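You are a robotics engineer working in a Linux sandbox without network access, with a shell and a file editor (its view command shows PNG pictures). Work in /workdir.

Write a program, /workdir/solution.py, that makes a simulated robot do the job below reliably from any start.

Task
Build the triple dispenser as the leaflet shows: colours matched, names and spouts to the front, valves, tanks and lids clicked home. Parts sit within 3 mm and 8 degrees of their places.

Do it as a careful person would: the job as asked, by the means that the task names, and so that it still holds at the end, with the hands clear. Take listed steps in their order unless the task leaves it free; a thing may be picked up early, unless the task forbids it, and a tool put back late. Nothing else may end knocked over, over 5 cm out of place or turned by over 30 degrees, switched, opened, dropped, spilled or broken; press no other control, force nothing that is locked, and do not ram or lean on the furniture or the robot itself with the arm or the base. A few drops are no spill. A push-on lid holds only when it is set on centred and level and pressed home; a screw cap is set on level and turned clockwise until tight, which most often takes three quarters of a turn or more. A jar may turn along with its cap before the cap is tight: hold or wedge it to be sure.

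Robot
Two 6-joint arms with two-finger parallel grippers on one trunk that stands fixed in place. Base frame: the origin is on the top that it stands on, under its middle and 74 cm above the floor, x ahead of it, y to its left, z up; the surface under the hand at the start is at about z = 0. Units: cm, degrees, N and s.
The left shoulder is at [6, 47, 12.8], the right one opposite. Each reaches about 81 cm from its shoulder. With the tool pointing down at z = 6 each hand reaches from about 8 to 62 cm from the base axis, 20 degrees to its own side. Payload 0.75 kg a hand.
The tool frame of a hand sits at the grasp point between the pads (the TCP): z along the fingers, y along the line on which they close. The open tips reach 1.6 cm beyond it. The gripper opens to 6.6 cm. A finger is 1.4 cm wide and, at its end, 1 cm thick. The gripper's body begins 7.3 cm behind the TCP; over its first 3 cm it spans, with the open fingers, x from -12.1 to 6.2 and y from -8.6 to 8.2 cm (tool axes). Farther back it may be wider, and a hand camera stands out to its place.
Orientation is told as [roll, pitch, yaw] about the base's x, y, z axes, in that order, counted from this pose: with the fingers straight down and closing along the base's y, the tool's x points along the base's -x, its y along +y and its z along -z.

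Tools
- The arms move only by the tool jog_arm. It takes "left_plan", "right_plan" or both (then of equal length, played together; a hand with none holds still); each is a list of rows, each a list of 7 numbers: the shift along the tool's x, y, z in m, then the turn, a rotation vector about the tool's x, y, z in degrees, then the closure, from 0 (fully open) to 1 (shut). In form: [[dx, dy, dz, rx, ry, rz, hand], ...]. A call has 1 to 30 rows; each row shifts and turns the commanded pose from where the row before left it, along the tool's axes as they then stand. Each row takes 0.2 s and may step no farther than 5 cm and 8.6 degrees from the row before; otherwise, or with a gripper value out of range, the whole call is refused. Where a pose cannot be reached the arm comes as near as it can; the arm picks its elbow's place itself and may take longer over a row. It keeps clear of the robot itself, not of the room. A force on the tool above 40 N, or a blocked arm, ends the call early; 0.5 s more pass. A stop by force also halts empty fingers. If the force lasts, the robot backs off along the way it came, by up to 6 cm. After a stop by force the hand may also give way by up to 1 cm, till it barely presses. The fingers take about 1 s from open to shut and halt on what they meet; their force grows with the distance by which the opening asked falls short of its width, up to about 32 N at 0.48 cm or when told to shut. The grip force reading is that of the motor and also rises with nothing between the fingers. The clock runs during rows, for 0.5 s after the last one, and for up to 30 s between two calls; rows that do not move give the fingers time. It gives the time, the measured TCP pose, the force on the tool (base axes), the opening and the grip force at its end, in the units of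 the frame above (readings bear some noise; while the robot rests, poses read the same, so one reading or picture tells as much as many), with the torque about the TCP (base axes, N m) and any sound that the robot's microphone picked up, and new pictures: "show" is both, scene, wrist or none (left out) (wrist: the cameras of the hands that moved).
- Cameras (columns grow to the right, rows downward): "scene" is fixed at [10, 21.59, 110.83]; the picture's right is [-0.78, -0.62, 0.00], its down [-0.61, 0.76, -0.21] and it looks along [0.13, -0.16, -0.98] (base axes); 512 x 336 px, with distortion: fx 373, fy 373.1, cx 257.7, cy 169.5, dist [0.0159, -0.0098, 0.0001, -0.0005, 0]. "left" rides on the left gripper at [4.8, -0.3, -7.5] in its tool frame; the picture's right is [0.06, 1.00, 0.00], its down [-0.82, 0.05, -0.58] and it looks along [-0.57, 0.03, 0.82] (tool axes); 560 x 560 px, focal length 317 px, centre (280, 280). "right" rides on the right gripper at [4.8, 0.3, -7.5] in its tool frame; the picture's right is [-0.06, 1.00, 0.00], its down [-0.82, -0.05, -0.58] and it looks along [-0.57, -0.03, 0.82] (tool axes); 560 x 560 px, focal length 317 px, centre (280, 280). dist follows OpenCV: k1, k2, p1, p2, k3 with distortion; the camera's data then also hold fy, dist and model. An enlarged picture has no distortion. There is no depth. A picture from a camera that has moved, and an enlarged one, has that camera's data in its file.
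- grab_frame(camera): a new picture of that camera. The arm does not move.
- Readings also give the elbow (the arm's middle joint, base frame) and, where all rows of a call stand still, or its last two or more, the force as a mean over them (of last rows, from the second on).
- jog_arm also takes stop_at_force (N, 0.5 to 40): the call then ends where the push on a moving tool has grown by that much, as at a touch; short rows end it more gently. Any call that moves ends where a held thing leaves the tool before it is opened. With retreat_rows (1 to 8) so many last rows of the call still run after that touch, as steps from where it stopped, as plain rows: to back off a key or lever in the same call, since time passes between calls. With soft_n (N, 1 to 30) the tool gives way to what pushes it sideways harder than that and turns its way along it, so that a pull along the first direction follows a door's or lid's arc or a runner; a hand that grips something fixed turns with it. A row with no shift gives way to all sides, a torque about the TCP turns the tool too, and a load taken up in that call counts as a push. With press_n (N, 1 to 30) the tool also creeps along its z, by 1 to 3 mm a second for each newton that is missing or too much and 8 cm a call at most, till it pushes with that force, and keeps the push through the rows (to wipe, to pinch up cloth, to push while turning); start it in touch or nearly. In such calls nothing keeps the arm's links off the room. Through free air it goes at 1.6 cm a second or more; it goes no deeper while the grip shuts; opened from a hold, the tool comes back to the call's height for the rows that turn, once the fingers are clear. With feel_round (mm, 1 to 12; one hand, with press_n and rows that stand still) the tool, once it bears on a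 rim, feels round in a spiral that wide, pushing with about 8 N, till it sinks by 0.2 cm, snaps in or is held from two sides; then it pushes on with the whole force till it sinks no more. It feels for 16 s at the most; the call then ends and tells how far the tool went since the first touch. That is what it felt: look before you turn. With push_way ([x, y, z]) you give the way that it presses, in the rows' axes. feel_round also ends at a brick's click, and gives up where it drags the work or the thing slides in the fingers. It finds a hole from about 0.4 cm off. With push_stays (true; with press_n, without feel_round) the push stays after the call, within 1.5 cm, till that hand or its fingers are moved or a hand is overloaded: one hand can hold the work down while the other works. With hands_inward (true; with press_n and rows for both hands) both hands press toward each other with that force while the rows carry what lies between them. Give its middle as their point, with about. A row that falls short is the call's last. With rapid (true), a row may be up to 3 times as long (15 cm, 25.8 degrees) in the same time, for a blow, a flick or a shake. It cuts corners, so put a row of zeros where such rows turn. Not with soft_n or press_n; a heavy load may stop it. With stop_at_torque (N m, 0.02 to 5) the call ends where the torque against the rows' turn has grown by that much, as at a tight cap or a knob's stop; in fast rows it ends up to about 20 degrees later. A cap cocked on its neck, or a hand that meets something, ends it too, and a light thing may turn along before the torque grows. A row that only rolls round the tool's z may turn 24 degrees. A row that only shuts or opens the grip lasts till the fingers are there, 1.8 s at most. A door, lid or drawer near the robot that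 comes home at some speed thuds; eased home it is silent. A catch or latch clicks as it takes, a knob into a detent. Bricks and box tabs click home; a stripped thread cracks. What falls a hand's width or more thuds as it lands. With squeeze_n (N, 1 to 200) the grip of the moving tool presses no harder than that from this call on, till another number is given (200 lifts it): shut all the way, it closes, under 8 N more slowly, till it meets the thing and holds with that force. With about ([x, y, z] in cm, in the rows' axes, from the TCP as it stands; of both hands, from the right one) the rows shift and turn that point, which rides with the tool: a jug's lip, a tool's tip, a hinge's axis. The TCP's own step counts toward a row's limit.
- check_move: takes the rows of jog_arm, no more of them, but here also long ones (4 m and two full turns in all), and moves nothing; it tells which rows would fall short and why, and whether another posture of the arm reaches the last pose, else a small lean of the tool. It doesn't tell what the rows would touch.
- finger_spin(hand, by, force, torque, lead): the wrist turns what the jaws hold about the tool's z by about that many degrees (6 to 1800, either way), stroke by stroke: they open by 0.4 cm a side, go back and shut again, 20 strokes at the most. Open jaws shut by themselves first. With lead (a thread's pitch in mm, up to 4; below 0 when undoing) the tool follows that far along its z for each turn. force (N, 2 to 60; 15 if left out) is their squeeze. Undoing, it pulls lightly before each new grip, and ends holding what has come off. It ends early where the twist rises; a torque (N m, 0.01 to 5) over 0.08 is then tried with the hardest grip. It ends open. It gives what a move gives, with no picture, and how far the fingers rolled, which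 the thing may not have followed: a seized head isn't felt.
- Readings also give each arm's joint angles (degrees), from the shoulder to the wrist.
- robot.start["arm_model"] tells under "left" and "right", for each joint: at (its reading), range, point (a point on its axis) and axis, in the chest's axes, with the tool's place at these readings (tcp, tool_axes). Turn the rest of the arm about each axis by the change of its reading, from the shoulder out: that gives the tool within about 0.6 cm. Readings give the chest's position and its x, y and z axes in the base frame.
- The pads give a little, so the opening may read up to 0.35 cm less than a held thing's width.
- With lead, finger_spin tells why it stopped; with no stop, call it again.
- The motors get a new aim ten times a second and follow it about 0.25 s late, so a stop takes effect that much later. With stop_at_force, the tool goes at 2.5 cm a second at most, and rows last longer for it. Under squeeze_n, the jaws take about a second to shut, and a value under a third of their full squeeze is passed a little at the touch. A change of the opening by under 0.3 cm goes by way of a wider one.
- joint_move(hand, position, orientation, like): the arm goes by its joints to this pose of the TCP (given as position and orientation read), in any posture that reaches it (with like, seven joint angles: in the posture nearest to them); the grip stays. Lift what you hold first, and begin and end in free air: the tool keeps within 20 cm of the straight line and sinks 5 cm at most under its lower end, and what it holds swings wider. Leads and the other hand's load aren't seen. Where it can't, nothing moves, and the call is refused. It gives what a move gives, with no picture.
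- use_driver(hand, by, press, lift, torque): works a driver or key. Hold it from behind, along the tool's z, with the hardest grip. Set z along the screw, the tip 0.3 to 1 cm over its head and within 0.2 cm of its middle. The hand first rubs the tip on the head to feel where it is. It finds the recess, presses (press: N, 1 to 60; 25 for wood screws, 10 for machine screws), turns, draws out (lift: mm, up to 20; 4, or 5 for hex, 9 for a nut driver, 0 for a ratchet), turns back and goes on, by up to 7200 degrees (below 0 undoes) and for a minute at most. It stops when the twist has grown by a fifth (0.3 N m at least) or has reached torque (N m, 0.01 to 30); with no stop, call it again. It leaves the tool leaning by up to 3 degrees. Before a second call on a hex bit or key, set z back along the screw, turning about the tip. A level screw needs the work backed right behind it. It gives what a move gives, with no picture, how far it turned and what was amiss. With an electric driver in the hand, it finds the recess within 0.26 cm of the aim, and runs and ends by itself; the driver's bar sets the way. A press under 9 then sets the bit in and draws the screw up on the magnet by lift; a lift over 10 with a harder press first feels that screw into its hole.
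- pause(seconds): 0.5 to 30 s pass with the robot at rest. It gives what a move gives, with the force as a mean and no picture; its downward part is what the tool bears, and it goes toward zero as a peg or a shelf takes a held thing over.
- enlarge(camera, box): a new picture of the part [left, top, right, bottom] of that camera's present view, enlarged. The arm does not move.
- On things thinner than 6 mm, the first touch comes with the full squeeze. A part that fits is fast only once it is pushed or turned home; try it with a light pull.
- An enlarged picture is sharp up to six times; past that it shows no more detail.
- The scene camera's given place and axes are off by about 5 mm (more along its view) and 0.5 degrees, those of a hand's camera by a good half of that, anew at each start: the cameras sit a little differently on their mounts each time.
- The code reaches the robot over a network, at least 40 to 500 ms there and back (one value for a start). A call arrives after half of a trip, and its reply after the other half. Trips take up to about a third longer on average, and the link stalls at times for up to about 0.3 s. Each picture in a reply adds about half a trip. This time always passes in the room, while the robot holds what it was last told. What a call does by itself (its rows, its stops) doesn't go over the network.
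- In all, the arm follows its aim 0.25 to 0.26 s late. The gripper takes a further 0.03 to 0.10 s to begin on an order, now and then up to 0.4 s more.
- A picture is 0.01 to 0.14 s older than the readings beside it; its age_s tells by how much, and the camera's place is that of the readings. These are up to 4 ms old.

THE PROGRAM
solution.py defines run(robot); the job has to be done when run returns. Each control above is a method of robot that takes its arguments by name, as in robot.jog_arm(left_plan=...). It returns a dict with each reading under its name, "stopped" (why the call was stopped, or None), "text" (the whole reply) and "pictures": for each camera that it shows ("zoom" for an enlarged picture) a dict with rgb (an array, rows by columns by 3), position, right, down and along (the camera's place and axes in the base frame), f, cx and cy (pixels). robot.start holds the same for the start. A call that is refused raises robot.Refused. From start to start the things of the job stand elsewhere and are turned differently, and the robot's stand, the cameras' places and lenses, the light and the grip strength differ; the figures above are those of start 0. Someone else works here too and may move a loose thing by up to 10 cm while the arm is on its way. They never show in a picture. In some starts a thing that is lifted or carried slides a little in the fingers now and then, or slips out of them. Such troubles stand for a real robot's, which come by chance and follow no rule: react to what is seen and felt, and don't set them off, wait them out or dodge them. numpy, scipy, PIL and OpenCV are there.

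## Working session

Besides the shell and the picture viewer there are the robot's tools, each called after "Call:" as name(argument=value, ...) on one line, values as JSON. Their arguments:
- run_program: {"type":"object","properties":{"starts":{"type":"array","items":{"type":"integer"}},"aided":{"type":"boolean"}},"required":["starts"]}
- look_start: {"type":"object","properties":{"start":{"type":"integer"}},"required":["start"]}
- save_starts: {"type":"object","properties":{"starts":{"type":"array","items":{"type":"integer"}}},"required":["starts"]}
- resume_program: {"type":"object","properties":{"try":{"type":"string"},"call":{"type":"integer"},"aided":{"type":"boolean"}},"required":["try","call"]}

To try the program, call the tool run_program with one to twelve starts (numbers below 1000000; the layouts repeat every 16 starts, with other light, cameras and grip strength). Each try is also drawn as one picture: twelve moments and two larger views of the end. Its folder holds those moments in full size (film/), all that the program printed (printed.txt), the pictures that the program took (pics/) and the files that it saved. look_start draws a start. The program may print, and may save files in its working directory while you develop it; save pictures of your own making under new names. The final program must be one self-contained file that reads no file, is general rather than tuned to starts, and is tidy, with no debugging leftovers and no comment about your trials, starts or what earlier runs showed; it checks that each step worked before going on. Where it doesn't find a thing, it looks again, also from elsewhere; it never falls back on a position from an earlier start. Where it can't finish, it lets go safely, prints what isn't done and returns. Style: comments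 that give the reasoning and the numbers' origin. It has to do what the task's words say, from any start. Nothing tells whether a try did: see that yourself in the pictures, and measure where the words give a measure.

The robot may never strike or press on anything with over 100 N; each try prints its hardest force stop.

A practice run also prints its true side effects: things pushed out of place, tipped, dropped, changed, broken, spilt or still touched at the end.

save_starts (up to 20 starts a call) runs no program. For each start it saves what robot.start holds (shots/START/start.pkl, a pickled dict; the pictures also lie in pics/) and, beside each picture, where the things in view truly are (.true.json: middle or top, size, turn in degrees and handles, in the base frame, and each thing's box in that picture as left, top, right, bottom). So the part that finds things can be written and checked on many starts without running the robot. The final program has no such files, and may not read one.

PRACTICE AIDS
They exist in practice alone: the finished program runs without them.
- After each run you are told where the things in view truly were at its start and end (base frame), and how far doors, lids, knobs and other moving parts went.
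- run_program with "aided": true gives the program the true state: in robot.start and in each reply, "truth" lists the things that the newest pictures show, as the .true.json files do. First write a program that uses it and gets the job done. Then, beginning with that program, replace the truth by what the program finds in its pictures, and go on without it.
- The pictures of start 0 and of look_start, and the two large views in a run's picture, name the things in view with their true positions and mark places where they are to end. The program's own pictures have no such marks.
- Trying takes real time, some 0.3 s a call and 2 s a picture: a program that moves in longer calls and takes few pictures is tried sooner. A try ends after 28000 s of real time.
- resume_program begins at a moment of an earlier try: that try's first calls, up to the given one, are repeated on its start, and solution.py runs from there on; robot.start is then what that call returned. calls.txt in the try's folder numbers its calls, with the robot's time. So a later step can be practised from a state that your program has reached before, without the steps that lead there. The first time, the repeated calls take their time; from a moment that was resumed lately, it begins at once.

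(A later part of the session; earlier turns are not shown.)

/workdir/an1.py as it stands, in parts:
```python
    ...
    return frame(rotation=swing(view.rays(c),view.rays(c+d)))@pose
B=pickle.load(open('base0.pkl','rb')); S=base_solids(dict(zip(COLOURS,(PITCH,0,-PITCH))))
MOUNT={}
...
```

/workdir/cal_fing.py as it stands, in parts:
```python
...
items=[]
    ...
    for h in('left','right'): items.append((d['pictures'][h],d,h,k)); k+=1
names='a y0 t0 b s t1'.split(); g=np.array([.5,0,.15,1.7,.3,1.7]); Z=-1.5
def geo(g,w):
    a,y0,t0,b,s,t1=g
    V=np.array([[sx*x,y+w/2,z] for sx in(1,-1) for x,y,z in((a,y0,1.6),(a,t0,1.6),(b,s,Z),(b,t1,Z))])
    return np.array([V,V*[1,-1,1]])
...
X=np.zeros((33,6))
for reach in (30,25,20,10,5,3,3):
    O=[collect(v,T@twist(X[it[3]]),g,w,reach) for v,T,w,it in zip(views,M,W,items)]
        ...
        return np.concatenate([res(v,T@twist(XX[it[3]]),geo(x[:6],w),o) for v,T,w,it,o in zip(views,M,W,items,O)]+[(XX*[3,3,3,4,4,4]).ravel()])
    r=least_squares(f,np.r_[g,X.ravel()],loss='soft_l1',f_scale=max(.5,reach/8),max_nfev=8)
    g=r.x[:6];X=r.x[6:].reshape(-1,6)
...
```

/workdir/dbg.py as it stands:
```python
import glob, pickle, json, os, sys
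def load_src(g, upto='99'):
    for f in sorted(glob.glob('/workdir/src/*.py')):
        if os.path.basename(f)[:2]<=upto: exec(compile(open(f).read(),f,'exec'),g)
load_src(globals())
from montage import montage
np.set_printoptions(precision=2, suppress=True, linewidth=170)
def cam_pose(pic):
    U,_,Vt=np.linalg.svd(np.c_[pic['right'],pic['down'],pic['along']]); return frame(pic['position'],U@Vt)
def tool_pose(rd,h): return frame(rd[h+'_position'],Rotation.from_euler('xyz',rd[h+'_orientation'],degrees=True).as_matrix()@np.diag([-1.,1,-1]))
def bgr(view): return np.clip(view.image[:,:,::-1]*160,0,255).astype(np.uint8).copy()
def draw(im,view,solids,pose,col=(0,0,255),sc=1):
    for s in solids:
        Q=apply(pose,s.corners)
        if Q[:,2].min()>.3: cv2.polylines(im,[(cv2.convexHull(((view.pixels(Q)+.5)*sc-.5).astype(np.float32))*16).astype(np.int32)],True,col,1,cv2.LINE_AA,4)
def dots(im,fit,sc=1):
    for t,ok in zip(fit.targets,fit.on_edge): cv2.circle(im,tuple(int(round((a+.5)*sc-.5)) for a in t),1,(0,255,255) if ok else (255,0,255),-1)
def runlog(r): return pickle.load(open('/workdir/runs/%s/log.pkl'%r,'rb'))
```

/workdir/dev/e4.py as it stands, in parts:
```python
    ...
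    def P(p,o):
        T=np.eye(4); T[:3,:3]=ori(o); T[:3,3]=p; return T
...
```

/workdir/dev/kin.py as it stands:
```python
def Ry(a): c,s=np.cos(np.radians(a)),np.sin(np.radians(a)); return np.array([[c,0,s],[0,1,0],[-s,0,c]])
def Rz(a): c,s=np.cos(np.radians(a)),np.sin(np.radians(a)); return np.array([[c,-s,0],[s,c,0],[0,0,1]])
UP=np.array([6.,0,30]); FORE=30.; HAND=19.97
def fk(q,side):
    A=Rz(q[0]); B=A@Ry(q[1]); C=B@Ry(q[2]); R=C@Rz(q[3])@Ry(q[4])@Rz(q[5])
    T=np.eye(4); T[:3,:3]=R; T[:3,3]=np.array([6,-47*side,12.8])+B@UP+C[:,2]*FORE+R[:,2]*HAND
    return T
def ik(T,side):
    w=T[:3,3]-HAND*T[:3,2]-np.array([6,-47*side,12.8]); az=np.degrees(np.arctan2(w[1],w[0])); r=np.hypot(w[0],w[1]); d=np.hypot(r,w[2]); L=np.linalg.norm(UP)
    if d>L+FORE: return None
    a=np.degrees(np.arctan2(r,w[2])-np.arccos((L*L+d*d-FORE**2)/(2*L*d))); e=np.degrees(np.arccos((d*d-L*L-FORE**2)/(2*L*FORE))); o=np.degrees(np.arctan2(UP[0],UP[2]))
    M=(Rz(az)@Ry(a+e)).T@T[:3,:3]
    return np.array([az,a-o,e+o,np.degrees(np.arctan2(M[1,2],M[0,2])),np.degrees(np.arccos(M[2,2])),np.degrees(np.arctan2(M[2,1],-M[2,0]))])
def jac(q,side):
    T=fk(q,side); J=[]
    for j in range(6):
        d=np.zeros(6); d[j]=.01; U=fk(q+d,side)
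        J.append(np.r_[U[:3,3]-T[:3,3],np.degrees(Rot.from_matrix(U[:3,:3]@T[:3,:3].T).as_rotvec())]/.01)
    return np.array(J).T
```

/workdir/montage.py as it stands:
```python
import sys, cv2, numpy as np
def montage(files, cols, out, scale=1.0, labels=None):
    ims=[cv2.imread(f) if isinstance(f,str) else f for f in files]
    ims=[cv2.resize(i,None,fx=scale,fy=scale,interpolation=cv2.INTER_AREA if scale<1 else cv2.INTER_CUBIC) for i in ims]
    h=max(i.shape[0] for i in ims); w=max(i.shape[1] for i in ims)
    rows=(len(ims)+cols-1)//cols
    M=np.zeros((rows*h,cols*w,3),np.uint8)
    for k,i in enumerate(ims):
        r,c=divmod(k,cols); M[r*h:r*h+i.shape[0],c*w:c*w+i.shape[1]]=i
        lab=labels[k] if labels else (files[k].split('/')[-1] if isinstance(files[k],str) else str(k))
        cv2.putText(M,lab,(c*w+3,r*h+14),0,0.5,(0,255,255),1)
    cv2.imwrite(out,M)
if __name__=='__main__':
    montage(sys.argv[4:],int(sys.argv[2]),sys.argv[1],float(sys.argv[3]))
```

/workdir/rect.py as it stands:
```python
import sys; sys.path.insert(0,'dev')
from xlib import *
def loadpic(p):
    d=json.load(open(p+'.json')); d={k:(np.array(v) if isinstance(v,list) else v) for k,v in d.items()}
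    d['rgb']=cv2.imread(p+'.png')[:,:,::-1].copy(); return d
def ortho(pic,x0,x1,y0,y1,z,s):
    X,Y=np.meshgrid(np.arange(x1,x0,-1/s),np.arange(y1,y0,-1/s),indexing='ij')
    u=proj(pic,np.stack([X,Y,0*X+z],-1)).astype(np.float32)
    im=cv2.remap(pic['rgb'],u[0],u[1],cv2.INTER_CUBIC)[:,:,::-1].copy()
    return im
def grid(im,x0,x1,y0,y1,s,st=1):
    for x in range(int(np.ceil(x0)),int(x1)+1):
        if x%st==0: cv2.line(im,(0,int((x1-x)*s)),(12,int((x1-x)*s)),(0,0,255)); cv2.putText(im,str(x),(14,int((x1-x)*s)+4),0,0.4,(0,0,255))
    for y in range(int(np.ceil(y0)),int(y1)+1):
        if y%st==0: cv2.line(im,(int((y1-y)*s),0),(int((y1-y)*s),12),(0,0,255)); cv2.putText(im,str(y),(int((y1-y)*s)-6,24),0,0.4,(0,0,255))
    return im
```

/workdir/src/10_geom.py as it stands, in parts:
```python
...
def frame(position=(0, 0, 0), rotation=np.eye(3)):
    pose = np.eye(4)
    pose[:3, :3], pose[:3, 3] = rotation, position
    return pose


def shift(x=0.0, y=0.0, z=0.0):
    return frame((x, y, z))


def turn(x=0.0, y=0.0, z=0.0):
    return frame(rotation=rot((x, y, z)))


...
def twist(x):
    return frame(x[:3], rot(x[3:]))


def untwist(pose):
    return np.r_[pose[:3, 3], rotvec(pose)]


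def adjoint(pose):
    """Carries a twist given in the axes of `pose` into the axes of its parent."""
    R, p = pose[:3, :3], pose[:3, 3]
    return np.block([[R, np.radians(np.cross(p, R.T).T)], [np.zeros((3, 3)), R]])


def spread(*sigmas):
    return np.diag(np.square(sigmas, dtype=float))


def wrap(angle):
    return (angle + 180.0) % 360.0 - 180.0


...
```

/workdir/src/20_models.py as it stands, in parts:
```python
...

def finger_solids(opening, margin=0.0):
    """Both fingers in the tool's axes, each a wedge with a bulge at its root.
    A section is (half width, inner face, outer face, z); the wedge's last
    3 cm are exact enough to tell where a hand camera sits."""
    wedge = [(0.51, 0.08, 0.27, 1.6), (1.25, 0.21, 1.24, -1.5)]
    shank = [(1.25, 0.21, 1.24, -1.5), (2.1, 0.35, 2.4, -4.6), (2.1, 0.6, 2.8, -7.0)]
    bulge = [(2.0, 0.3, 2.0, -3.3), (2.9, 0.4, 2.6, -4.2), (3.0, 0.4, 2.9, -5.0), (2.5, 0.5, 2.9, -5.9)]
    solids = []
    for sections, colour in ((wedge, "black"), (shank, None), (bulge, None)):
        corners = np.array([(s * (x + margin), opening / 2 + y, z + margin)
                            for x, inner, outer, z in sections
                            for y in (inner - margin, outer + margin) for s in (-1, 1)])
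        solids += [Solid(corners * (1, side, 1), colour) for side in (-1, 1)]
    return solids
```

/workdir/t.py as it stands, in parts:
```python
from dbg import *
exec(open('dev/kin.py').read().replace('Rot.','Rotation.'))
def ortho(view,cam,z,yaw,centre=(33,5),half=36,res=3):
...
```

```bash
cd /workdir && cat /tmp/bash_jobs.1000/a380cf2e81a7/stdout; kill -- -$(cat /tmp/bash_jobs.1000/a380cf2e81a7/pid); cat > an2.py <<'E'
import os; os.environ['OPENBLAS_NUM_THREADS']='1'
from dbg import *
exec(open('dev/kin.py').read().replace('Rot.','Rotation.'))
data=pickle.load(open('an1.pkl','rb')); B=pickle.load(open('base0.pkl','rb'))
SIDE={'left':-1,'right':1}
def torques(q):
    A=Rz(q[0]); Bm=A@Ry(q[1]); C=Bm@Ry(q[2]); E=C@Rz(q[3]); W=E@Ry(q[4]); R=W@Rz(q[5])
    sh=np.zeros(3); el=Bm@UP; wr=el+C[:,2]*FORE; tcp=wr+R[:,2]*HAND
    masses=[(0.8,el*0.6),(0.6,el+(wr-el)*.6),(0.7,wr+R[:,2]*9-R[:,0]*2)]
    ax=[(A[:,2],sh,0),(A[:,1],sh,0),(Bm[:,1],el,1),(C[:,2],wr,2),(E[:,1],wr,2),(R[:,2],wr,2)]
    return np.array([sum(m*9.81*np.cross(p-o,[0,0,-1])@a/100 for m,p in masses[k:]) for a,o,k in ax])
for d in data:
    d['q']=ik(tool_pose(d['read'],d['h']),SIDE[d['h']]); d['tau']=torques(d['q']); d['J']=jac(d['q'],SIDE[d['h']])
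N=32
def model(x,d):
    a=x[4+N*(d['h']=='right'):][:N]
    dq=a[:6]+a[18:24]*d['tau']+a[24:30]*np.tanh(d['tau']/.03)
    side=SIDE[d['h']]; O=shift(6,-47*side,0)
    return O@twist(a[12:18])@inv(O)@fk(d['q']+dq,side)@twist(a[6:12])
def solve(s,P,verbose=False):
    dd=[d for d in data if d['s']==s]
    x=np.zeros(4+2*N); x[:2]=B[s][:2,3]
    sig=np.r_[50,50,P['z'],P['yaw'],np.tile(np.r_[P['dq'],[.3]*6,P['mt'],P['mr'],P['k'],P['b'],1,1],2)]; x0=x.copy()
    for k in(0,1): x0[4+N*k+18:][:6]=P['k0']; x0[4+N*k+24:][:6]=P['b0']
    for it in range(4):
        A=np.diag(1/sig**2); b=(x0-x)/sig**2; cost=(((x0-x)/sig)**2).sum(); out=[]; ld=2*np.log(sig).sum()
        D=shift(*x[:3])@turn(z=x[3])
        for d in dd:
            T=model(x,d); e=untwist(inv(D)@T@inv(d['M'])@d['pose'])  # measured base seen by model, in base axes
            o=4+N*(d['h']=='right'); H=np.zeros((6,len(x))); H[:3,:3]=-D[:3,:3].T; H[5,3]=-1
            G=adjoint(inv(D)@frame(T[:3,3]))@d['J']
            H[:,o:o+6]=G; H[:,o+6:o+12]=adjoint(inv(D)@T); H[:,o+12:o+18]=adjoint(inv(D)@shift(6,-47*SIDE[d['h']],0)); H[:,o+18:o+24]=G*d['tau']; H[:,o+24:o+30]=G*np.tanh(d['tau']/.03)
            C=P['vs']*np.linalg.inv(d['info'])+(G*P['play']**2)@G.T+spread(.02,.02,.03,.1,.1,.05); W=np.linalg.inv(C)
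            c=e@W@e; w=1 if it==0 else 14/(8+c); A+=w*H.T@W@H; b-=w*H.T@W@e; cost+=14*np.log(1+c/8); ld+=np.linalg.slogdet(C)[1]
            out.append((d,e,np.linalg.solve(G,e),c,adjoint(inv(frame(T[:3,3]))@D)@e))
        for h in('left','right'):
            d=[d for d in dd if d['h']==h]; o=4+N*(h=='right')
            if d:
                d=d[0]; e=untwist(inv(twist(P['fb']))@twist(x[o+6:o+12])@inv(d['M'])@d['finger']); W=np.linalg.inv(d['fcov']+spread(.03,.03,.03,.05,.05,.05))
                A[o+6:o+12,o+6:o+12]+=W; b[o+6:o+12]-=W@e; cost+=e@W@e
        x=x+np.linalg.solve(A,b)
    if verbose:
        print(s,'base',x[:4])
        for k in(0,1): print('    ',x[4+N*k:][:6],x[4+N*k:][12:18],x[4+N*k:][18:24],x[4+N*k:][24:30])
    return cost+ld+np.linalg.slogdet(A)[1],out,x
e=1e-3
P0=dict(z=e,yaw=e,dq=np.ones(6)*2,mt=np.ones(3)*e,mr=np.ones(3)*e,k=np.ones(6)*e,b=np.ones(6)*e,k0=np.zeros(6),b0=np.zeros(6),vs=2,play=np.ones(6)*.15,fb=np.array([.16,.03,.37,0,0,0]))
def ev(verbose=False,**k):
    R=[solve(s,dict(P0,**k),verbose) for s in range(12)]
    E=np.array([o[4] for r in R for o in r[1] if o[0]['name'][0]=='c'])
    print({a:np.round(b,2).tolist() for a,b in k.items()},round(sum(r[0] for r in R)),'tcp err',1.48*np.median(abs(E),0)); return R
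o3,o6=np.ones(3),np.ones(6)
if __name__=='__main__':
    ev(); ev(z=.5); ev(yaw=2); ev(mt=o3*.3); ev(mr=o3*.5); ev(k=o6*.3); ev(b=o6*.3); ev(fb=np.zeros(6)); ev(play=o6*.08); ev(play=o6*.25); ev(vs=4)
    ev(True,z=.5,yaw=2,k=o6*.3,b=o6*.3,mt=o3*.3,mr=o3*.5)
E
time python3 an2.py
```

```text
{} -432 tcp err [0.08 0.13 0.09 0.16 0.26 0.11]
{'z': 0.5} -449 tcp err [0.07 0.13 0.1  0.16 0.24 0.11]
{'yaw': 2} -447 tcp err [0.08 0.11 0.1  0.16 0.26 0.12]
{'mt': [0.3, 0.3, 0.3]} -491 tcp err [0.07 0.12 0.1  0.16 0.23 0.11]
{'mr': [0.5, 0.5, 0.5]} -510 tcp err [0.07 0.1  0.08 0.19 0.2  0.11]
{'k': [0.3, 0.3, 0.3, 0.3, 0.3, 0.3]} -361 tcp err [0.08 0.13 0.09 0.18 0.25 0.11]
{'b': [0.3, 0.3, 0.3, 0.3, 0.3, 0.3]} -360 tcp err [0.08 0.12 0.09 0.16 0.25 0.12]
{'fb': [0.0, 0.0, 0.0, 0.0, 0.0, 0.0]} -277 tcp err [0.11 0.17 0.1  0.16 0.24 0.13]
{'play': [0.08, 0.08, 0.08, 0.08, 0.08, 0.08]} -626 tcp err [0.09 0.11 0.09 0.16 0.34 0.11]
{'play': [0.25, 0.25, 0.25, 0.25, 0.25, 0.25]} -118 tcp err [0.08 0.16 0.1  0.18 0.25 0.12]
{'vs': 4} -387 tcp err [0.08 0.13 0.1  0.16 0.32 0.12]
0 base [36.36  9.91 -0.33 -0.32]
     [-1.22  0.69 -0.46  3.31  0.03  2.39] [-0.02 -0.18  0.04 -0.11  0.52 -0.03] [ 0.   -0.04  0.07  0.13  0.09 -0.  ] [ 0.    0.02 -0.01  0.05  0.06 -0.03]
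     [-0.24 -0.75  1.22 -0.92 -0.2  -2.53] [ 0.02  0.18  0.08 -0.03  0.06 -0.02] [0.   0.07 0.08 0.01 0.04 0.  ] [ 0.   -0.02  0.03  0.12 -0.    0.01]
1 base [31.4   4.91 -0.12 -0.21]
     [ 0.02  0.07 -0.27 -0.21  0.12  1.01] [-0.   -0.11  0.04 -0.25  0.57  0.01] [ 0.   -0.    0.11  0.03  0.16  0.  ] [ 0.    0.   -0.01  0.11  0.02  0.02]
     [-0.13 -0.3   0.12 -0.37  0.36 -1.5 ] [ 0.    0.11  0.   -0.01  0.21 -0.01] [ 0.    0.04  0.01  0.01  0.   -0.  ] [ 0.   -0.01  0.    0.    0.04 -0.  ]
2 base [31.5  15.18 -0.25  0.08]
     [ 0.15  0.23 -0.2  -0.17  0.22 -1.38] [-0.01  0.09  0.11 -0.2   0.52  0.02] [ 0.    0.01  0.07  0.04  0.06 -0.  ] [ 0.    0.01 -0.    0.11  0.05 -0.  ]
     [-0.98 -0.67  0.49  3.5  -0.89  0.82] [ 0.01 -0.09 -0.02  0.2   0.14 -0.06] [0.   0.07 0.02 0.01 0.01 0.  ] [ 0.   -0.02  0.01  0.05  0.13  0.02]
3 base [36.75  9.71 -0.24 -0.45]
     [ 0.63  0.03 -0.03 -3.52 -1.85  0.42] [-0.02  0.16  0.07 -0.47  0.58  0.05] [ 0.   -0.    0.08  0.03  0.08 -0.  ] [ 0.    0.   -0.    0.08  0.04 -0.01]
     [-1.8  -1.14  0.93  3.88  0.6  -0.43] [ 0.02 -0.16  0.01  0.39  0.33 -0.09] [ 0.    0.1   0.03  0.01 -0.04  0.  ] [ 0.   -0.03  0.02  0.    0.01  0.02]
4 base [36.77  9.48 -0.31 -0.7 ]
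     [-0.9   0.56 -0.47  0.63 -1.76  0.99] [ 0.   -0.18  0.06 -0.18  0.43  0.05] [ 0.   -0.02  0.06  0.06  0.09 -0.  ] [ 0.    0.01 -0.01  0.11  0.09 -0.01]
     [-0.09 -0.45  0.84 -2.56  0.63 -1.79] [-0.    0.18  0.05 -0.06 -0.05  0.01] [ 0.    0.09 -0.02  0.   -0.06  0.  ] [ 0.   -0.01  0.02  0.12  0.03  0.02]
5 base [36.03  9.92 -0.31 -0.  ]
     [-0.19  0.8  -0.47  0.98  1.22  3.57] [ 0.   -0.13  0.07 -0.    0.2  -0.05] [ 0.   -0.02  0.1   0.05  0.05 -0.  ] [ 0.    0.02 -0.01  0.05  0.05 -0.01]
     [ 0.93 -0.49  0.76 -3.05  0.18  1.41] [-0.    0.13  0.04 -0.04 -0.04  0.05] [ 0.    0.08  0.04  0.   -0.06  0.  ] [ 0.   -0.01  0.02  0.03 -0.05  0.06]
6 base [36.31  0.11 -0.38  0.05]
     [-0.5   0.28 -0.16  2.44  0.4   2.12] [-0.01 -0.11 -0.05 -0.17  0.32 -0.06] [ 0.    0.04  0.08  0.04  0.05 -0.  ] [ 0.    0.01 -0.    0.12  0.07 -0.05]
     [ 0.13 -0.75  0.66 -0.13 -0.23  3.95] [ 0.01  0.11  0.19  0.04  0.93 -0.  ] [0.   0.03 0.06 0.07 0.02 0.  ] [ 0.   -0.02  0.01  0.1   0.07  0.04]
7 base [31.63 15.18 -0.19  0.06]
     [-0.23  0.44 -0.67  1.17  0.42  2.3 ] [-0.01  0.02  0.1  -0.22  0.67  0.02] [ 0.   -0.02  0.1   0.07  0.05  0.  ] [ 0.    0.01 -0.02  0.09  0.03  0.  ]
     [-0.81 -1.06  1.12  2.69 -2.17  0.74] [ 0.01 -0.02 -0.03  0.13  0.04 -0.05] [0.   0.05 0.1  0.   0.01 0.  ] [ 0.   -0.02  0.03  0.06  0.06  0.  ]
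8 base [36.21 15.56 -0.25  0.56]
     [-0.09  0.9  -0.34  2.84  2.07 -2.71] [-0.01 -0.08  0.02 -0.14  0.17 -0.06] [ 0.   -0.    0.04  0.03  0.14 -0.  ] [ 0.    0.02 -0.01  0.12  0.08 -0.01]
     [-0.72 -0.39  0.62  3.79 -1.11  2.9 ] [ 0.01  0.08  0.07  0.39  0.32 -0.02] [ 0.    0.05  0.    0.02 -0.01 -0.  ] [ 0.   -0.01  0.01  0.13 -0.04 -0.01]
9 base [31.6  15.06 -0.25 -0.04]
     [-0.82  0.28 -0.31  2.91 -0.35  0.74] [-0.01 -0.15  0.16 -0.15  0.48 -0.06] [0.   0.02 0.11 0.09 0.07 0.  ] [ 0.    0.01 -0.01  0.09  0.02  0.01]
     [ 0.66 -0.33 -0.02 -1.63 -0.84 -0.64] [ 0.01  0.15 -0.07 -0.07  0.17  0.03] [0.   0.04 0.01 0.01 0.01 0.  ] [ 0.   -0.01 -0.    0.04 -0.04  0.01]
10 base [36.03 -0.52 -0.3  -0.9 ]
     [ 0.51  0.72 -0.73 -3.85  0.21  0.05] [-0.01  0.07  0.1  -0.63  0.57  0.06] [ 0.    0.02  0.01  0.01  0.09 -0.  ] [ 0.    0.02 -0.02  0.17  0.09 -0.04]
     [-1.49 -0.67  1.12  1.76  2.95 -2.37] [ 0.01 -0.07  0.    0.37  0.41 -0.07] [ 0.    0.06 -0.03  0.04 -0.1  -0.  ] [ 0.   -0.02  0.03 -0.03  0.09 -0.01]
11 base [36.74  9.61 -0.32 -0.75]
     [-1.18  0.72 -0.49  1.7  -2.05 -0.94] [-0.02 -0.08  0.06 -0.18  0.36 -0.04] [ 0.   -0.02  0.09  0.06  0.16 -0.  ] [ 0.    0.02 -0.01  0.15  0.12 -0.02]
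     [-0.13 -0.65  0.83 -1.62 -0.04 -2.96] [0.02 0.08 0.05 0.05 0.06 0.  ] [0.   0.07 0.06 0.02 0.   0.  ] [ 0.   -0.01  0.02  0.07 -0.02  0.04]
{'z': 0.5, 'yaw': 2, 'k': [0.3, 0.3, 0.3, 0.3, 0.3, 0.3], 'b': [0.3, 0.3, 0.3, 0.3, 0.3, 0.3], 'mt': [0.3, 0.3, 0.3], 'mr': [0.5, 0.5, 0.5]} -394 tcp err [0.06 0.07 0.06 0.15 0.18 0.08]
real	0m42.608s
user	0m34.533s
sys	0m0.351s
```

```bash
cd /workdir
sed -e "s/names='a y0 t0 b s t1'.split(); g=np.array(\[.5,0,.15,1.7,.3,1.7\])/names='a y0 t0 b s t1 zt'.split(); g=np.array([.51,.08,.27,1.25,.21,1.24,1.9])/" -e "s/a,y0,t0,b,s,t1=g/a,y0,t0,b,s,t1,zt=g/" -e "s/(a,y0,1.6),(a,t0,1.6)/(a,y0,zt),(a,t0,zt)/" -e "s/x\[6:\]/x[7:]/g" -e "s/x\[:6\]/x[:7]/g" -e "s/(30,25,20,10,5,3,3)/(25,20,10,5,3)/" -e "s/max_nfev=8/max_nfev=5/" cal_fing.py > cal_fing2.py; export OPENBLAS_NUM_THREADS=1; time timeout 500 python3 cal_fing2.py; python3 - <<'E'
import pickle
d=pickle.load(open('/workdir/shots/0/start.pkl','rb')); p=d['pictures']['left']; print({k:v for k,v in p.items() if k!='rgb'}); print(d.keys())
E
```

```text
{'a': 0.551, 'y0': 0.167, 't0': 0.384, 'b': 1.561, 's': 0.391, 't1': 1.412, 'zt': 2.096} 1.8190181156709988 5354
{'a': 0.54, 'y0': 0.166, 't0': 0.392, 'b': 1.47, 's': 0.36, 't1': 1.409, 'zt': 2.132} 0.9621724912522478 5958
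{'a': 0.521, 'y0': 0.152, 't0': 0.381, 'b': 1.378, 's': 0.294, 't1': 1.546, 'zt': 2.138} 0.27357705289186973 5864
{'a': 0.518, 'y0': 0.147, 't0': 0.358, 'b': 1.354, 's': 0.276, 't1': 1.586, 'zt': 2.134} 0.20354856800051882 5905
{'a': 0.515, 'y0': 0.121, 't0': 0.315, 'b': 1.341, 's': 0.25, 't1': 1.498, 'zt': 2.06} 0.09841403070651542 5871
[ 0.11  0.03  0.   -0.01  0.02 -0.01] [0.23 0.18 0.32 0.13 0.12 0.17]
[[ 0.46 -0.16 -0.48  0.2  -0.2  -0.07]
 [ 0.36  0.27 -0.49 -0.17  0.26  0.03]
 [ 0.5  -0.19 -0.52  0.12  0.08 -0.06]]
[[4.8, -0.2, -7.5], [4.8, 0.3, -7.4], [4.8, -0.2, -7.5], [4.7, 0.2, -7.5], [4.8, -0.3, -7.5], [4.7, 0.3, -7.4], [4.8, -0.2, -7.5], [4.8, 0.2, -7.4], [4.7, -0.3, -7.5], [4.8, 0.3, -7.5], [4.7, -0.4, -7.5], [4.7, 0.3, -7.4], [4.8, -0.3, -7.5], [4.8, 0.3, -7.5], [4.8, -0.3, -7.5], [4.7, 0.3, -7.4], [4.7, -0.2, -7.5], [4.8, 0.3, -7.4], [4.7, -0.3, -7.5], [4.8, 0.3, -7.4], [4.8, -0.2, -7.5], [4.7, 0.2, -7.4], [4.8, -0.2, -7.5], [4.8, 0.2, -7.4], [4.8, -0.2, -7.5], [4.8, 0.2, -7.4], [4.7, -0.3, -7.5], [4.8, 0.3, -7.4], [4.8, -0.2, -7.5], [4.7, 0.2, -7.4], [4.7, -0.3, -7.5], [4.8, 0.3, -7.4]]
{'position': array([31.66, 20.43, 29.75]), 'right': array([-0.0575,  0.9984,  0.0082]), 'down': array([0.8223, 0.0427, 0.5674]), 'along': array([ 0.5661,  0.0393, -0.8234]), 'f': 317.0, 'cx': 280.0, 'cy': 280.0, 'age_s': 0.036}
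dict_keys(['stopped', 'text', 'clock', 'left_position', 'left_orientation', 'left_contact_force', 'left_wrist_torque', 'left_grip_width', 'left_grip_force', 'left_joint angles', 'left_elbow', 'right_position', 'right_orientation', 'right_contact_force', 'right_wrist_torque', 'right_grip_width', 'right_grip_force', 'right_joint angles', 'right_elbow', 'chest position', 'chest axes', 'pictures', 'arm_model'])
real	1m22.921s
user	0m53.177s
sys	0m14.581s
```

```bash
cd /workdir && python3 - <<'E'
s=open('src/20_models.py').read()
a=s.index("    wedge = [(0.51"); b=s.index("    solids = []\n    for sections")
s=s[:a]+'''    wedge = [(0.515, 0.12, 0.315, TIP), (1.34, 0.25, 1.5, -1.5)]
    shank = [(1.34, 0.25, 1.5, -1.5), (2.2, 0.35, 2.5, -4.3), (2.1, 0.6, 2.9, -7.0)]
    bulge = [(2.1, 0.3, 2.1, -3.0), (3.0, 0.4, 2.7, -3.9), (3.1, 0.4, 3.0, -4.7), (2.6, 0.5, 3.0, -5.6)]
'''+s[b:]
s=s.replace("def finger_solids(","TIP = 2.06         # how far the finger tips reach beyond the TCP in the hand cameras' pictures\n\n\ndef finger_solids(")
open('src/20_models.py','w').write(s)
E
cat > src/40_arm.py <<'E'


# ---------------------------------------------------------------------------
# The arms. Joints: waist, shoulder, elbow, forearm roll, wrist pitch, tool
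# roll. Link lengths and ranges are those of robot.start["arm_model"].
# ---------------------------------------------------------------------------

SHOULDERS = {"left": np.array([6.0, 47.0, 12.8]), "right": np.array([6.0, -47.0, 12.8])}
UPPER_ARM, FOREARM, HAND = np.array([6.0, 0.0, 30.0]), 30.0, 19.97
JOINT_AXES = (2, 1, 1, 2, 1, 2)
DOWN = frame(rotation=np.diag([-1.0, 1.0, -1.0]))    # the tool at roll = pitch = yaw = 0


def links(q, side):
    """The frame of each joint after it has turned, and last the tool's."""
    pose, frames = frame(SHOULDERS[side]), []
    offsets = (0, 0, 0), (0, 0, 0), UPPER_ARM, (0, 0, FOREARM), (0, 0, 0), (0, 0, 0)
    for angle, axis, offset in zip(q, JOINT_AXES, offsets):
        pose = pose @ frame(offset, rot(np.eye(3)[axis] * angle))
        frames.append(pose)
    return frames + [pose @ shift(z=HAND)]


def forward(q, side):
    return links(q, side)[-1]


def jacobian(q, side):
    """The tool's twist, in its own axes, for a degree of each joint."""
    *joints, tool = links(q, side)
    return np.array([adjoint(inv(tool) @ joint)[:, 3 + axis] for joint, axis in zip(joints, JOINT_AXES)]).T


def inverse(pose, side):
    """The joint angles for a tool pose, elbow up, or None beyond the reach."""
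    x, y, z = pose[:3, 3] - HAND * pose[:3, 2] - SHOULDERS[side]
    upper, span = norm(UPPER_ARM), norm((x, y, z))
    bend = (span ** 2 - upper ** 2 - FOREARM ** 2) / (2 * upper * FOREARM)
    if abs(bend) >= 1:
        return None
    bend, crook = np.arccos(bend), np.arctan2(UPPER_ARM[0], UPPER_ARM[2])
    lean = np.arctan2(np.hypot(x, y), z) - np.arctan2(FOREARM * np.sin(bend), upper + FOREARM * np.cos(bend))
    arm = np.degrees([np.arctan2(y, x), lean - crook, bend + crook])
    rest = (rot((0, 0, arm[0])) @ rot((0, arm[1] + arm[2], 0))).T @ pose[:3, :3]
    return np.r_[arm, np.degrees([np.arctan2(rest[1, 2], rest[0, 2]), np.arccos(np.clip(rest[2, 2], -1, 1)),
                                  np.arctan2(rest[2, 1], -rest[2, 0])])]


def picture_pose(picture):
    axes = np.c_[picture["right"], picture["down"], picture["along"]]
    return frame(picture["position"], Rotation.from_matrix(axes).as_matrix())


def read_pose(reading, side):
    turned = Rotation.from_euler("xyz", reading[side + "_orientation"], degrees=True)
    return frame(reading[side + "_position"], turned.as_matrix()) @ DOWN


class Calibration:
    """A Kalman filter for what the readings do not tell: the dispenser's place
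    (x, y, z, heading) and, for each arm, the offsets of its joints, their
    momentary play and how its camera sits on the hand."""

    BASE = slice(0, 4)
    OFFSETS = {"left": slice(4, 10), "right": slice(22, 28)}
    PLAY = {"left": slice(10, 16), "right": slice(28, 34)}
    MOUNT = {"left": slice(16, 22), "right": slice(34, 40)}
    PLAY_SIGMA = np.array([0.1, 0.12, 0.12, 0.2, 0.2, 0.2])

    def __init__(self):
        # Most of the 2 to 6 degrees that a hand is off come from its wrist.
        arm = [1.0, 1.0, 1.0, 2.8, 2.0, 2.5, *self.PLAY_SIGMA, 0.25, 0.25, 0.35, 0.3, 0.3, 0.3]
        self.state, self.cov = np.zeros(40), spread(3, 3, 0.2, 3, *arm, *arm)

    def base(self):
        return shift(*self.state[:3]) @ turn(z=self.state[3])

    def offsets(self, side):
        return self.state[self.OFFSETS[side]] + self.state[self.PLAY[side]]

    def moved(self, side, travel):
        """The play of a joint is partly forgotten as the arm moves."""
        keep = np.ones(40)
        keep[self.PLAY[side]] = np.exp(-(np.abs(travel) + 0.3 * np.abs(travel).max()) / 25 - 0.01)
        self.state *= keep
        self.cov *= np.outer(keep, keep)
        self.cov[self.PLAY[side], self.PLAY[side]] += np.diag((1 - keep[self.PLAY[side]] ** 2) * self.PLAY_SIGMA ** 2)

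    def update(self, expect, fit, own):
        """Takes in a fit. `expect()` gives the pose that the state predicts for
        it and how that changes with the state; `own` is the covariance of what
        the state does not cover."""
        weight = fit.information @ np.linalg.inv(np.eye(6) + own @ fit.information)
        before = self.state.copy()
        for _ in range(3):
            pose, slopes = expect()
            gain = self.cov @ slopes.T @ np.linalg.solve(np.eye(6) + weight @ slopes @ self.cov @ slopes.T, weight)
            self.state = before + gain @ (untwist(inv(pose) @ fit.pose) + slopes @ (self.state - before))
        self.cov -= gain @ slopes @ self.cov
        self.cov = (self.cov + self.cov.T) / 2


class Arm:
    """One arm. Poses are true ones, as far as the calibration knows them; `q`
    are the joint angles as read and `command` those that the motors aim at."""

    # Friction keeps each joint this far behind its aim, and weight this much more.
    BAND = np.array([0.08, 0.85, 0.4, 0.18, 0.2, 0.18])
    SAG = np.array([0.0, -0.2, -0.1, 0.0, 0.0, 0.0])

    def __init__(self, robot, side, calibration):
        self.robot, self.side, self.calibration = robot, side, calibration
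        self.q, self.closure = None, 0.0
        self.take(robot.start)
        self.sag, self.way = self.SAG.copy(), np.zeros(6)
        self.command = self.q + self.sag
        self.nominal_mount = inv(read_pose(robot.start, side)) @ picture_pose(robot.start["pictures"][side])

    def take(self, reply):
        q = inverse(read_pose(reply, self.side), self.side)
        if self.q is not None:
            q = self.q + wrap(q - self.q)
            self.calibration.moved(self.side, q - self.q)
        self.q, self.reply, self.opening = q, reply, reply[self.side + "_grip_width"]

    def true_joints(self):
        return self.q + self.calibration.offsets(self.side)

    def pose(self):
        return forward(self.true_joints(), self.side)

    def mount(self):
        return self.nominal_mount @ twist(self.calibration.state[Calibration.MOUNT[self.side]])

    def camera(self):
        return self.pose() @ self.mount()

    def joints_for(self, pose):
        q = inverse(pose, self.side)
        return None if q is None else q - self.calibration.offsets(self.side)

    def rows(self, commands, pace):
        """Rows that lead the aim through these joint angles, evenly in each
        joint; at pace 1 they are nine tenths of the longest allowed."""
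        rows, last = [], self.command
        for command in commands:
            count = 1
            while True:
                poses = [forward(last + (command - last) * k / count, self.side) for k in range(count + 1)]
                steps = np.array([untwist(inv(a) @ b) for a, b in zip(poses, poses[1:])])
                size = max(norm(steps[:, :3], axis=1).max() / 4.5, norm(steps[:, 3:], axis=1).max() / 7.7,
                           np.abs(command - last).max() / count / 10) / pace
                if size <= 1:
                    break
                count = max(count + 1, int(count * size))
            rows += [[*step[:3] / 100, *step[3:], self.closure] for step in steps]
            last = command
        self.command = last
        return rows

    def send(self, rows, **options):
        """Plays rows; False if they were cut short. The aim is then somewhere
        near the tool, and the next moves will show just where."""
        for first in range(0, len(rows), 30):
            plan = [[float(value) for value in row] for row in rows[first:first + 30]]
            self.take(self.robot.jog_arm(**{self.side + "_plan": plan}, **options))
            if self.reply["stopped"] or "press_n" in options:
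                self.sag, self.way = self.SAG.copy(), np.zeros(6)
                self.command = self.q + self.sag
            if self.reply["stopped"]:
                return False
        return True

    def still(self, count=1):
        return [[0, 0, 0, 0, 0, 0, self.closure]] * count

    def follow(self, waypoints, pace=1.0, **options):
        """Moves through joint waypoints, leading each joint by its friction."""
        commands, last, way, start = [], self.q, self.way, self.q
        for q in waypoints:
            moves = np.abs(q - last) > 0.03
            way = np.where(moves, np.sign(q - last), way)
            commands.append(np.where(moves, q + self.sag + way * self.BAND, commands[-1] if commands else self.command))
            last = np.where(moves, q, last)
        self.way = way
        if not self.send(self.rows(commands, pace) + self.still(), **options):
            return False
        # A joint that has moved lies at the edge of its band, which shows its sag.
        moved = np.abs(self.q - start) > 0.05
        self.sag = np.where(moved, self.command - self.q - way * self.BAND, self.sag)
        return True

    def line(self, goal, pace=0.6, **options):
        """Moves the tool straight to a pose."""
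        start = self.pose()
        change = untwist(inv(start) @ goal)
        count = int(max(norm(change[:3]) / (4.2 * pace), norm(change[3:]) / (7 * pace))) + 1
        waypoints = [self.joints_for(start @ twist(change * k / count)) for k in range(1, count + 1)]
        return self.follow(waypoints, **options)

    def grip(self, opening, **options):
        self.closure = float(np.clip(1 - opening / 6.6, 0, 1))
        return self.send(self.still(3), **options)
E
cat > build.py <<'E'
import glob,sys
# usage: build.py [dev script] : src/*.py (without 9x files when a dev script is given) -> solution.py
files=sorted(glob.glob('/workdir/src/*.py'))
if len(sys.argv)>1: files=[f for f in files if not f.split('/')[-1].startswith('99')]+sys.argv[1:]
open('/workdir/solution.py','w').write(''.join(open(f).read() for f in files))
compile(open('/workdir/solution.py').read(),'solution.py','exec')
E
cat > t.py <<'E'
from dbg import *
d=pickle.load(open('shots/0/start.pkl','rb'))
for h in('left','right'):
    T=read_pose(d,h); q=inverse(T,h); print(q,d[h+'_joint angles'],untwist(inv(T)@forward(q,h)))
    J=jacobian(q,h); dq=np.random.randn(6)*.01; print(J@dq*100,untwist(inv(forward(q,h))@forward(q+dq,h))*100)
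print(d['text'])
E
python3 t.py; cat runs/005_start9/printed.txt | head -30; cat runs/006_start0/calls.txt | head
```

```text
[-40.9    8.62  80.14   0.05  91.94 -40.79] [40.9, 8.7, 0.0, 80.1, 0.0, 91.9, 40.8] [ 0.  0. -0. -0.  0.  0.]
[-0.44  1.16  0.08 -0.01  1.28 -1.9 ] [-0.43  1.16  0.08 -0.01  1.28 -1.9 ]
[ 55.16  35.69  38.02   0.07 107.07  55.18] [55.2, 35.8, 0.0, 37.9, 0.0, 107.1, 55.1] [ 0. -0.  0. -0. -0.  0.]
[ 0.63  0.32 -1.52 -2.75  0.26 -0.25] [ 0.63  0.32 -1.52 -2.75  0.26 -0.25]
clock: 0.0
left_position: [36.38, 20.71, 22.24]
left_orientation: [0.5, 0.5, -0.1]
left_contact_force: [0.7, -0.1, -0.6]
left_wrist_torque: [-0.03, -0.02, 0.0]
left_grip_width: 6.6
left_grip_force: 0.1
left_joint angles: [40.9, 8.7, 0.0, 80.1, 0.0, 91.9, 40.8]
left_elbow: [13.98, 40.19, 41.38]
right_position: [35.06, -5.21, 22.11]
right_orientation: [-0.6, 0.5, 0.0]
right_contact_force: [1.0, 0.6, 0.9]
right_wrist_torque: [0.02, -0.01, 0.01]
right_grip_width: 6.6
right_grip_force: 0.0
right_joint angles: [55.2, 35.8, 0.0, 37.9, 0.0, 107.1, 55.1]
right_elbow: [18.92, -28.8, 33.77]
chest position: [-0.0, -0.0, 12.79]
chest axes: [[1.0, 0.0, 0.0], [0.0, 1.0, 0.0], [0.0, 0.0, 1.0]]
1 2.6 s jog_arm
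2 4.7 s jog_arm
3 5.0 s grab_frame
4 7.3 s jog_arm
5 7.6 s grab_frame
6 9.7 s jog_arm
7 10.0 s grab_frame
8 12.6 s jog_arm
9 12.9 s grab_frame
10 14.6 s jog_arm
```

```bash
cd /workdir && cat > t.py <<'E'
from dbg import *
for s in range(16):
    T={}
    for f in glob.glob('shots/%d/pics/*.true.json'%s):
        for t in json.load(open(f))['things']: T[(t['name'],tuple(t['centre']))]=t
    import collections
    print(s,len(T),dict(collections.Counter(k[0] for k in T)))
ims=[]
for s in (0,1,3,6,9,10):
    L={l['name']:l for l in runlog('006_start%d'%s)}
    for n in('sL5','sL3'): ims.append(L[n]['pic']['rgb'][:,:,::-1].copy())
montage(ims,4,'v/a.png',0.7)
E
python3 t.py
```

```text
0 16 {'name plate': 3, 'rubber seal': 3, 'strainer': 3, 'dosing valve': 3, 'dispenser tank': 2, 'tank lid': 2}
1 16 {'name plate': 3, 'rubber seal': 3, 'strainer': 3, 'dosing valve': 3, 'dispenser tank': 2, 'tank lid': 2}
2 16 {'name plate': 3, 'rubber seal': 2, 'strainer': 3, 'dosing valve': 3, 'dispenser tank': 3, 'tank lid': 2}
3 16 {'name plate': 3, 'strainer': 3, 'rubber seal': 2, 'dosing valve': 3, 'dispenser tank': 3, 'tank lid': 2}
4 16 {'name plate': 3, 'rubber seal': 3, 'strainer': 3, 'dosing valve': 3, 'dispenser tank': 2, 'tank lid': 2}
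5 16 {'name plate': 3, 'rubber seal': 3, 'strainer': 3, 'dosing valve': 3, 'dispenser tank': 2, 'tank lid': 2}
6 16 {'name plate': 3, 'rubber seal': 3, 'strainer': 3, 'dosing valve': 3, 'dispenser tank': 2, 'tank lid': 2}
7 16 {'name plate': 3, 'rubber seal': 3, 'strainer': 3, 'dosing valve': 3, 'dispenser tank': 2, 'tank lid': 2}
8 16 {'name plate': 3, 'rubber seal': 2, 'strainer': 3, 'dosing valve': 3, 'dispenser tank': 3, 'tank lid': 2}
9 16 {'name plate': 3, 'rubber seal': 3, 'strainer': 3, 'dosing valve': 3, 'dispenser tank': 2, 'tank lid': 2}
10 16 {'name plate': 3, 'rubber seal': 3, 'strainer': 3, 'dosing valve': 3, 'dispenser tank': 2, 'tank lid': 2}
11 16 {'name plate': 3, 'rubber seal': 3, 'strainer': 3, 'dosing valve': 3, 'dispenser tank': 2, 'tank lid': 2}
12 16 {'name plate': 3, 'rubber seal': 3, 'strainer': 3, 'dosing valve': 3, 'dispenser tank': 2, 'tank lid': 2}
13 16 {'name plate': 3, 'rubber seal': 3, 'strainer': 3, 'dosing valve': 3, 'dispenser tank': 2, 'tank lid': 2}
14 16 {'name plate': 3, 'rubber seal': 3, 'strainer': 3, 'dosing valve': 3, 'dispenser tank': 2, 'tank lid': 2}
15 16 {'name plate': 3, 'rubber seal': 3, 'strainer': 3, 'dosing valve': 3, 'dispenser tank': 2, 'tank lid': 2}
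```

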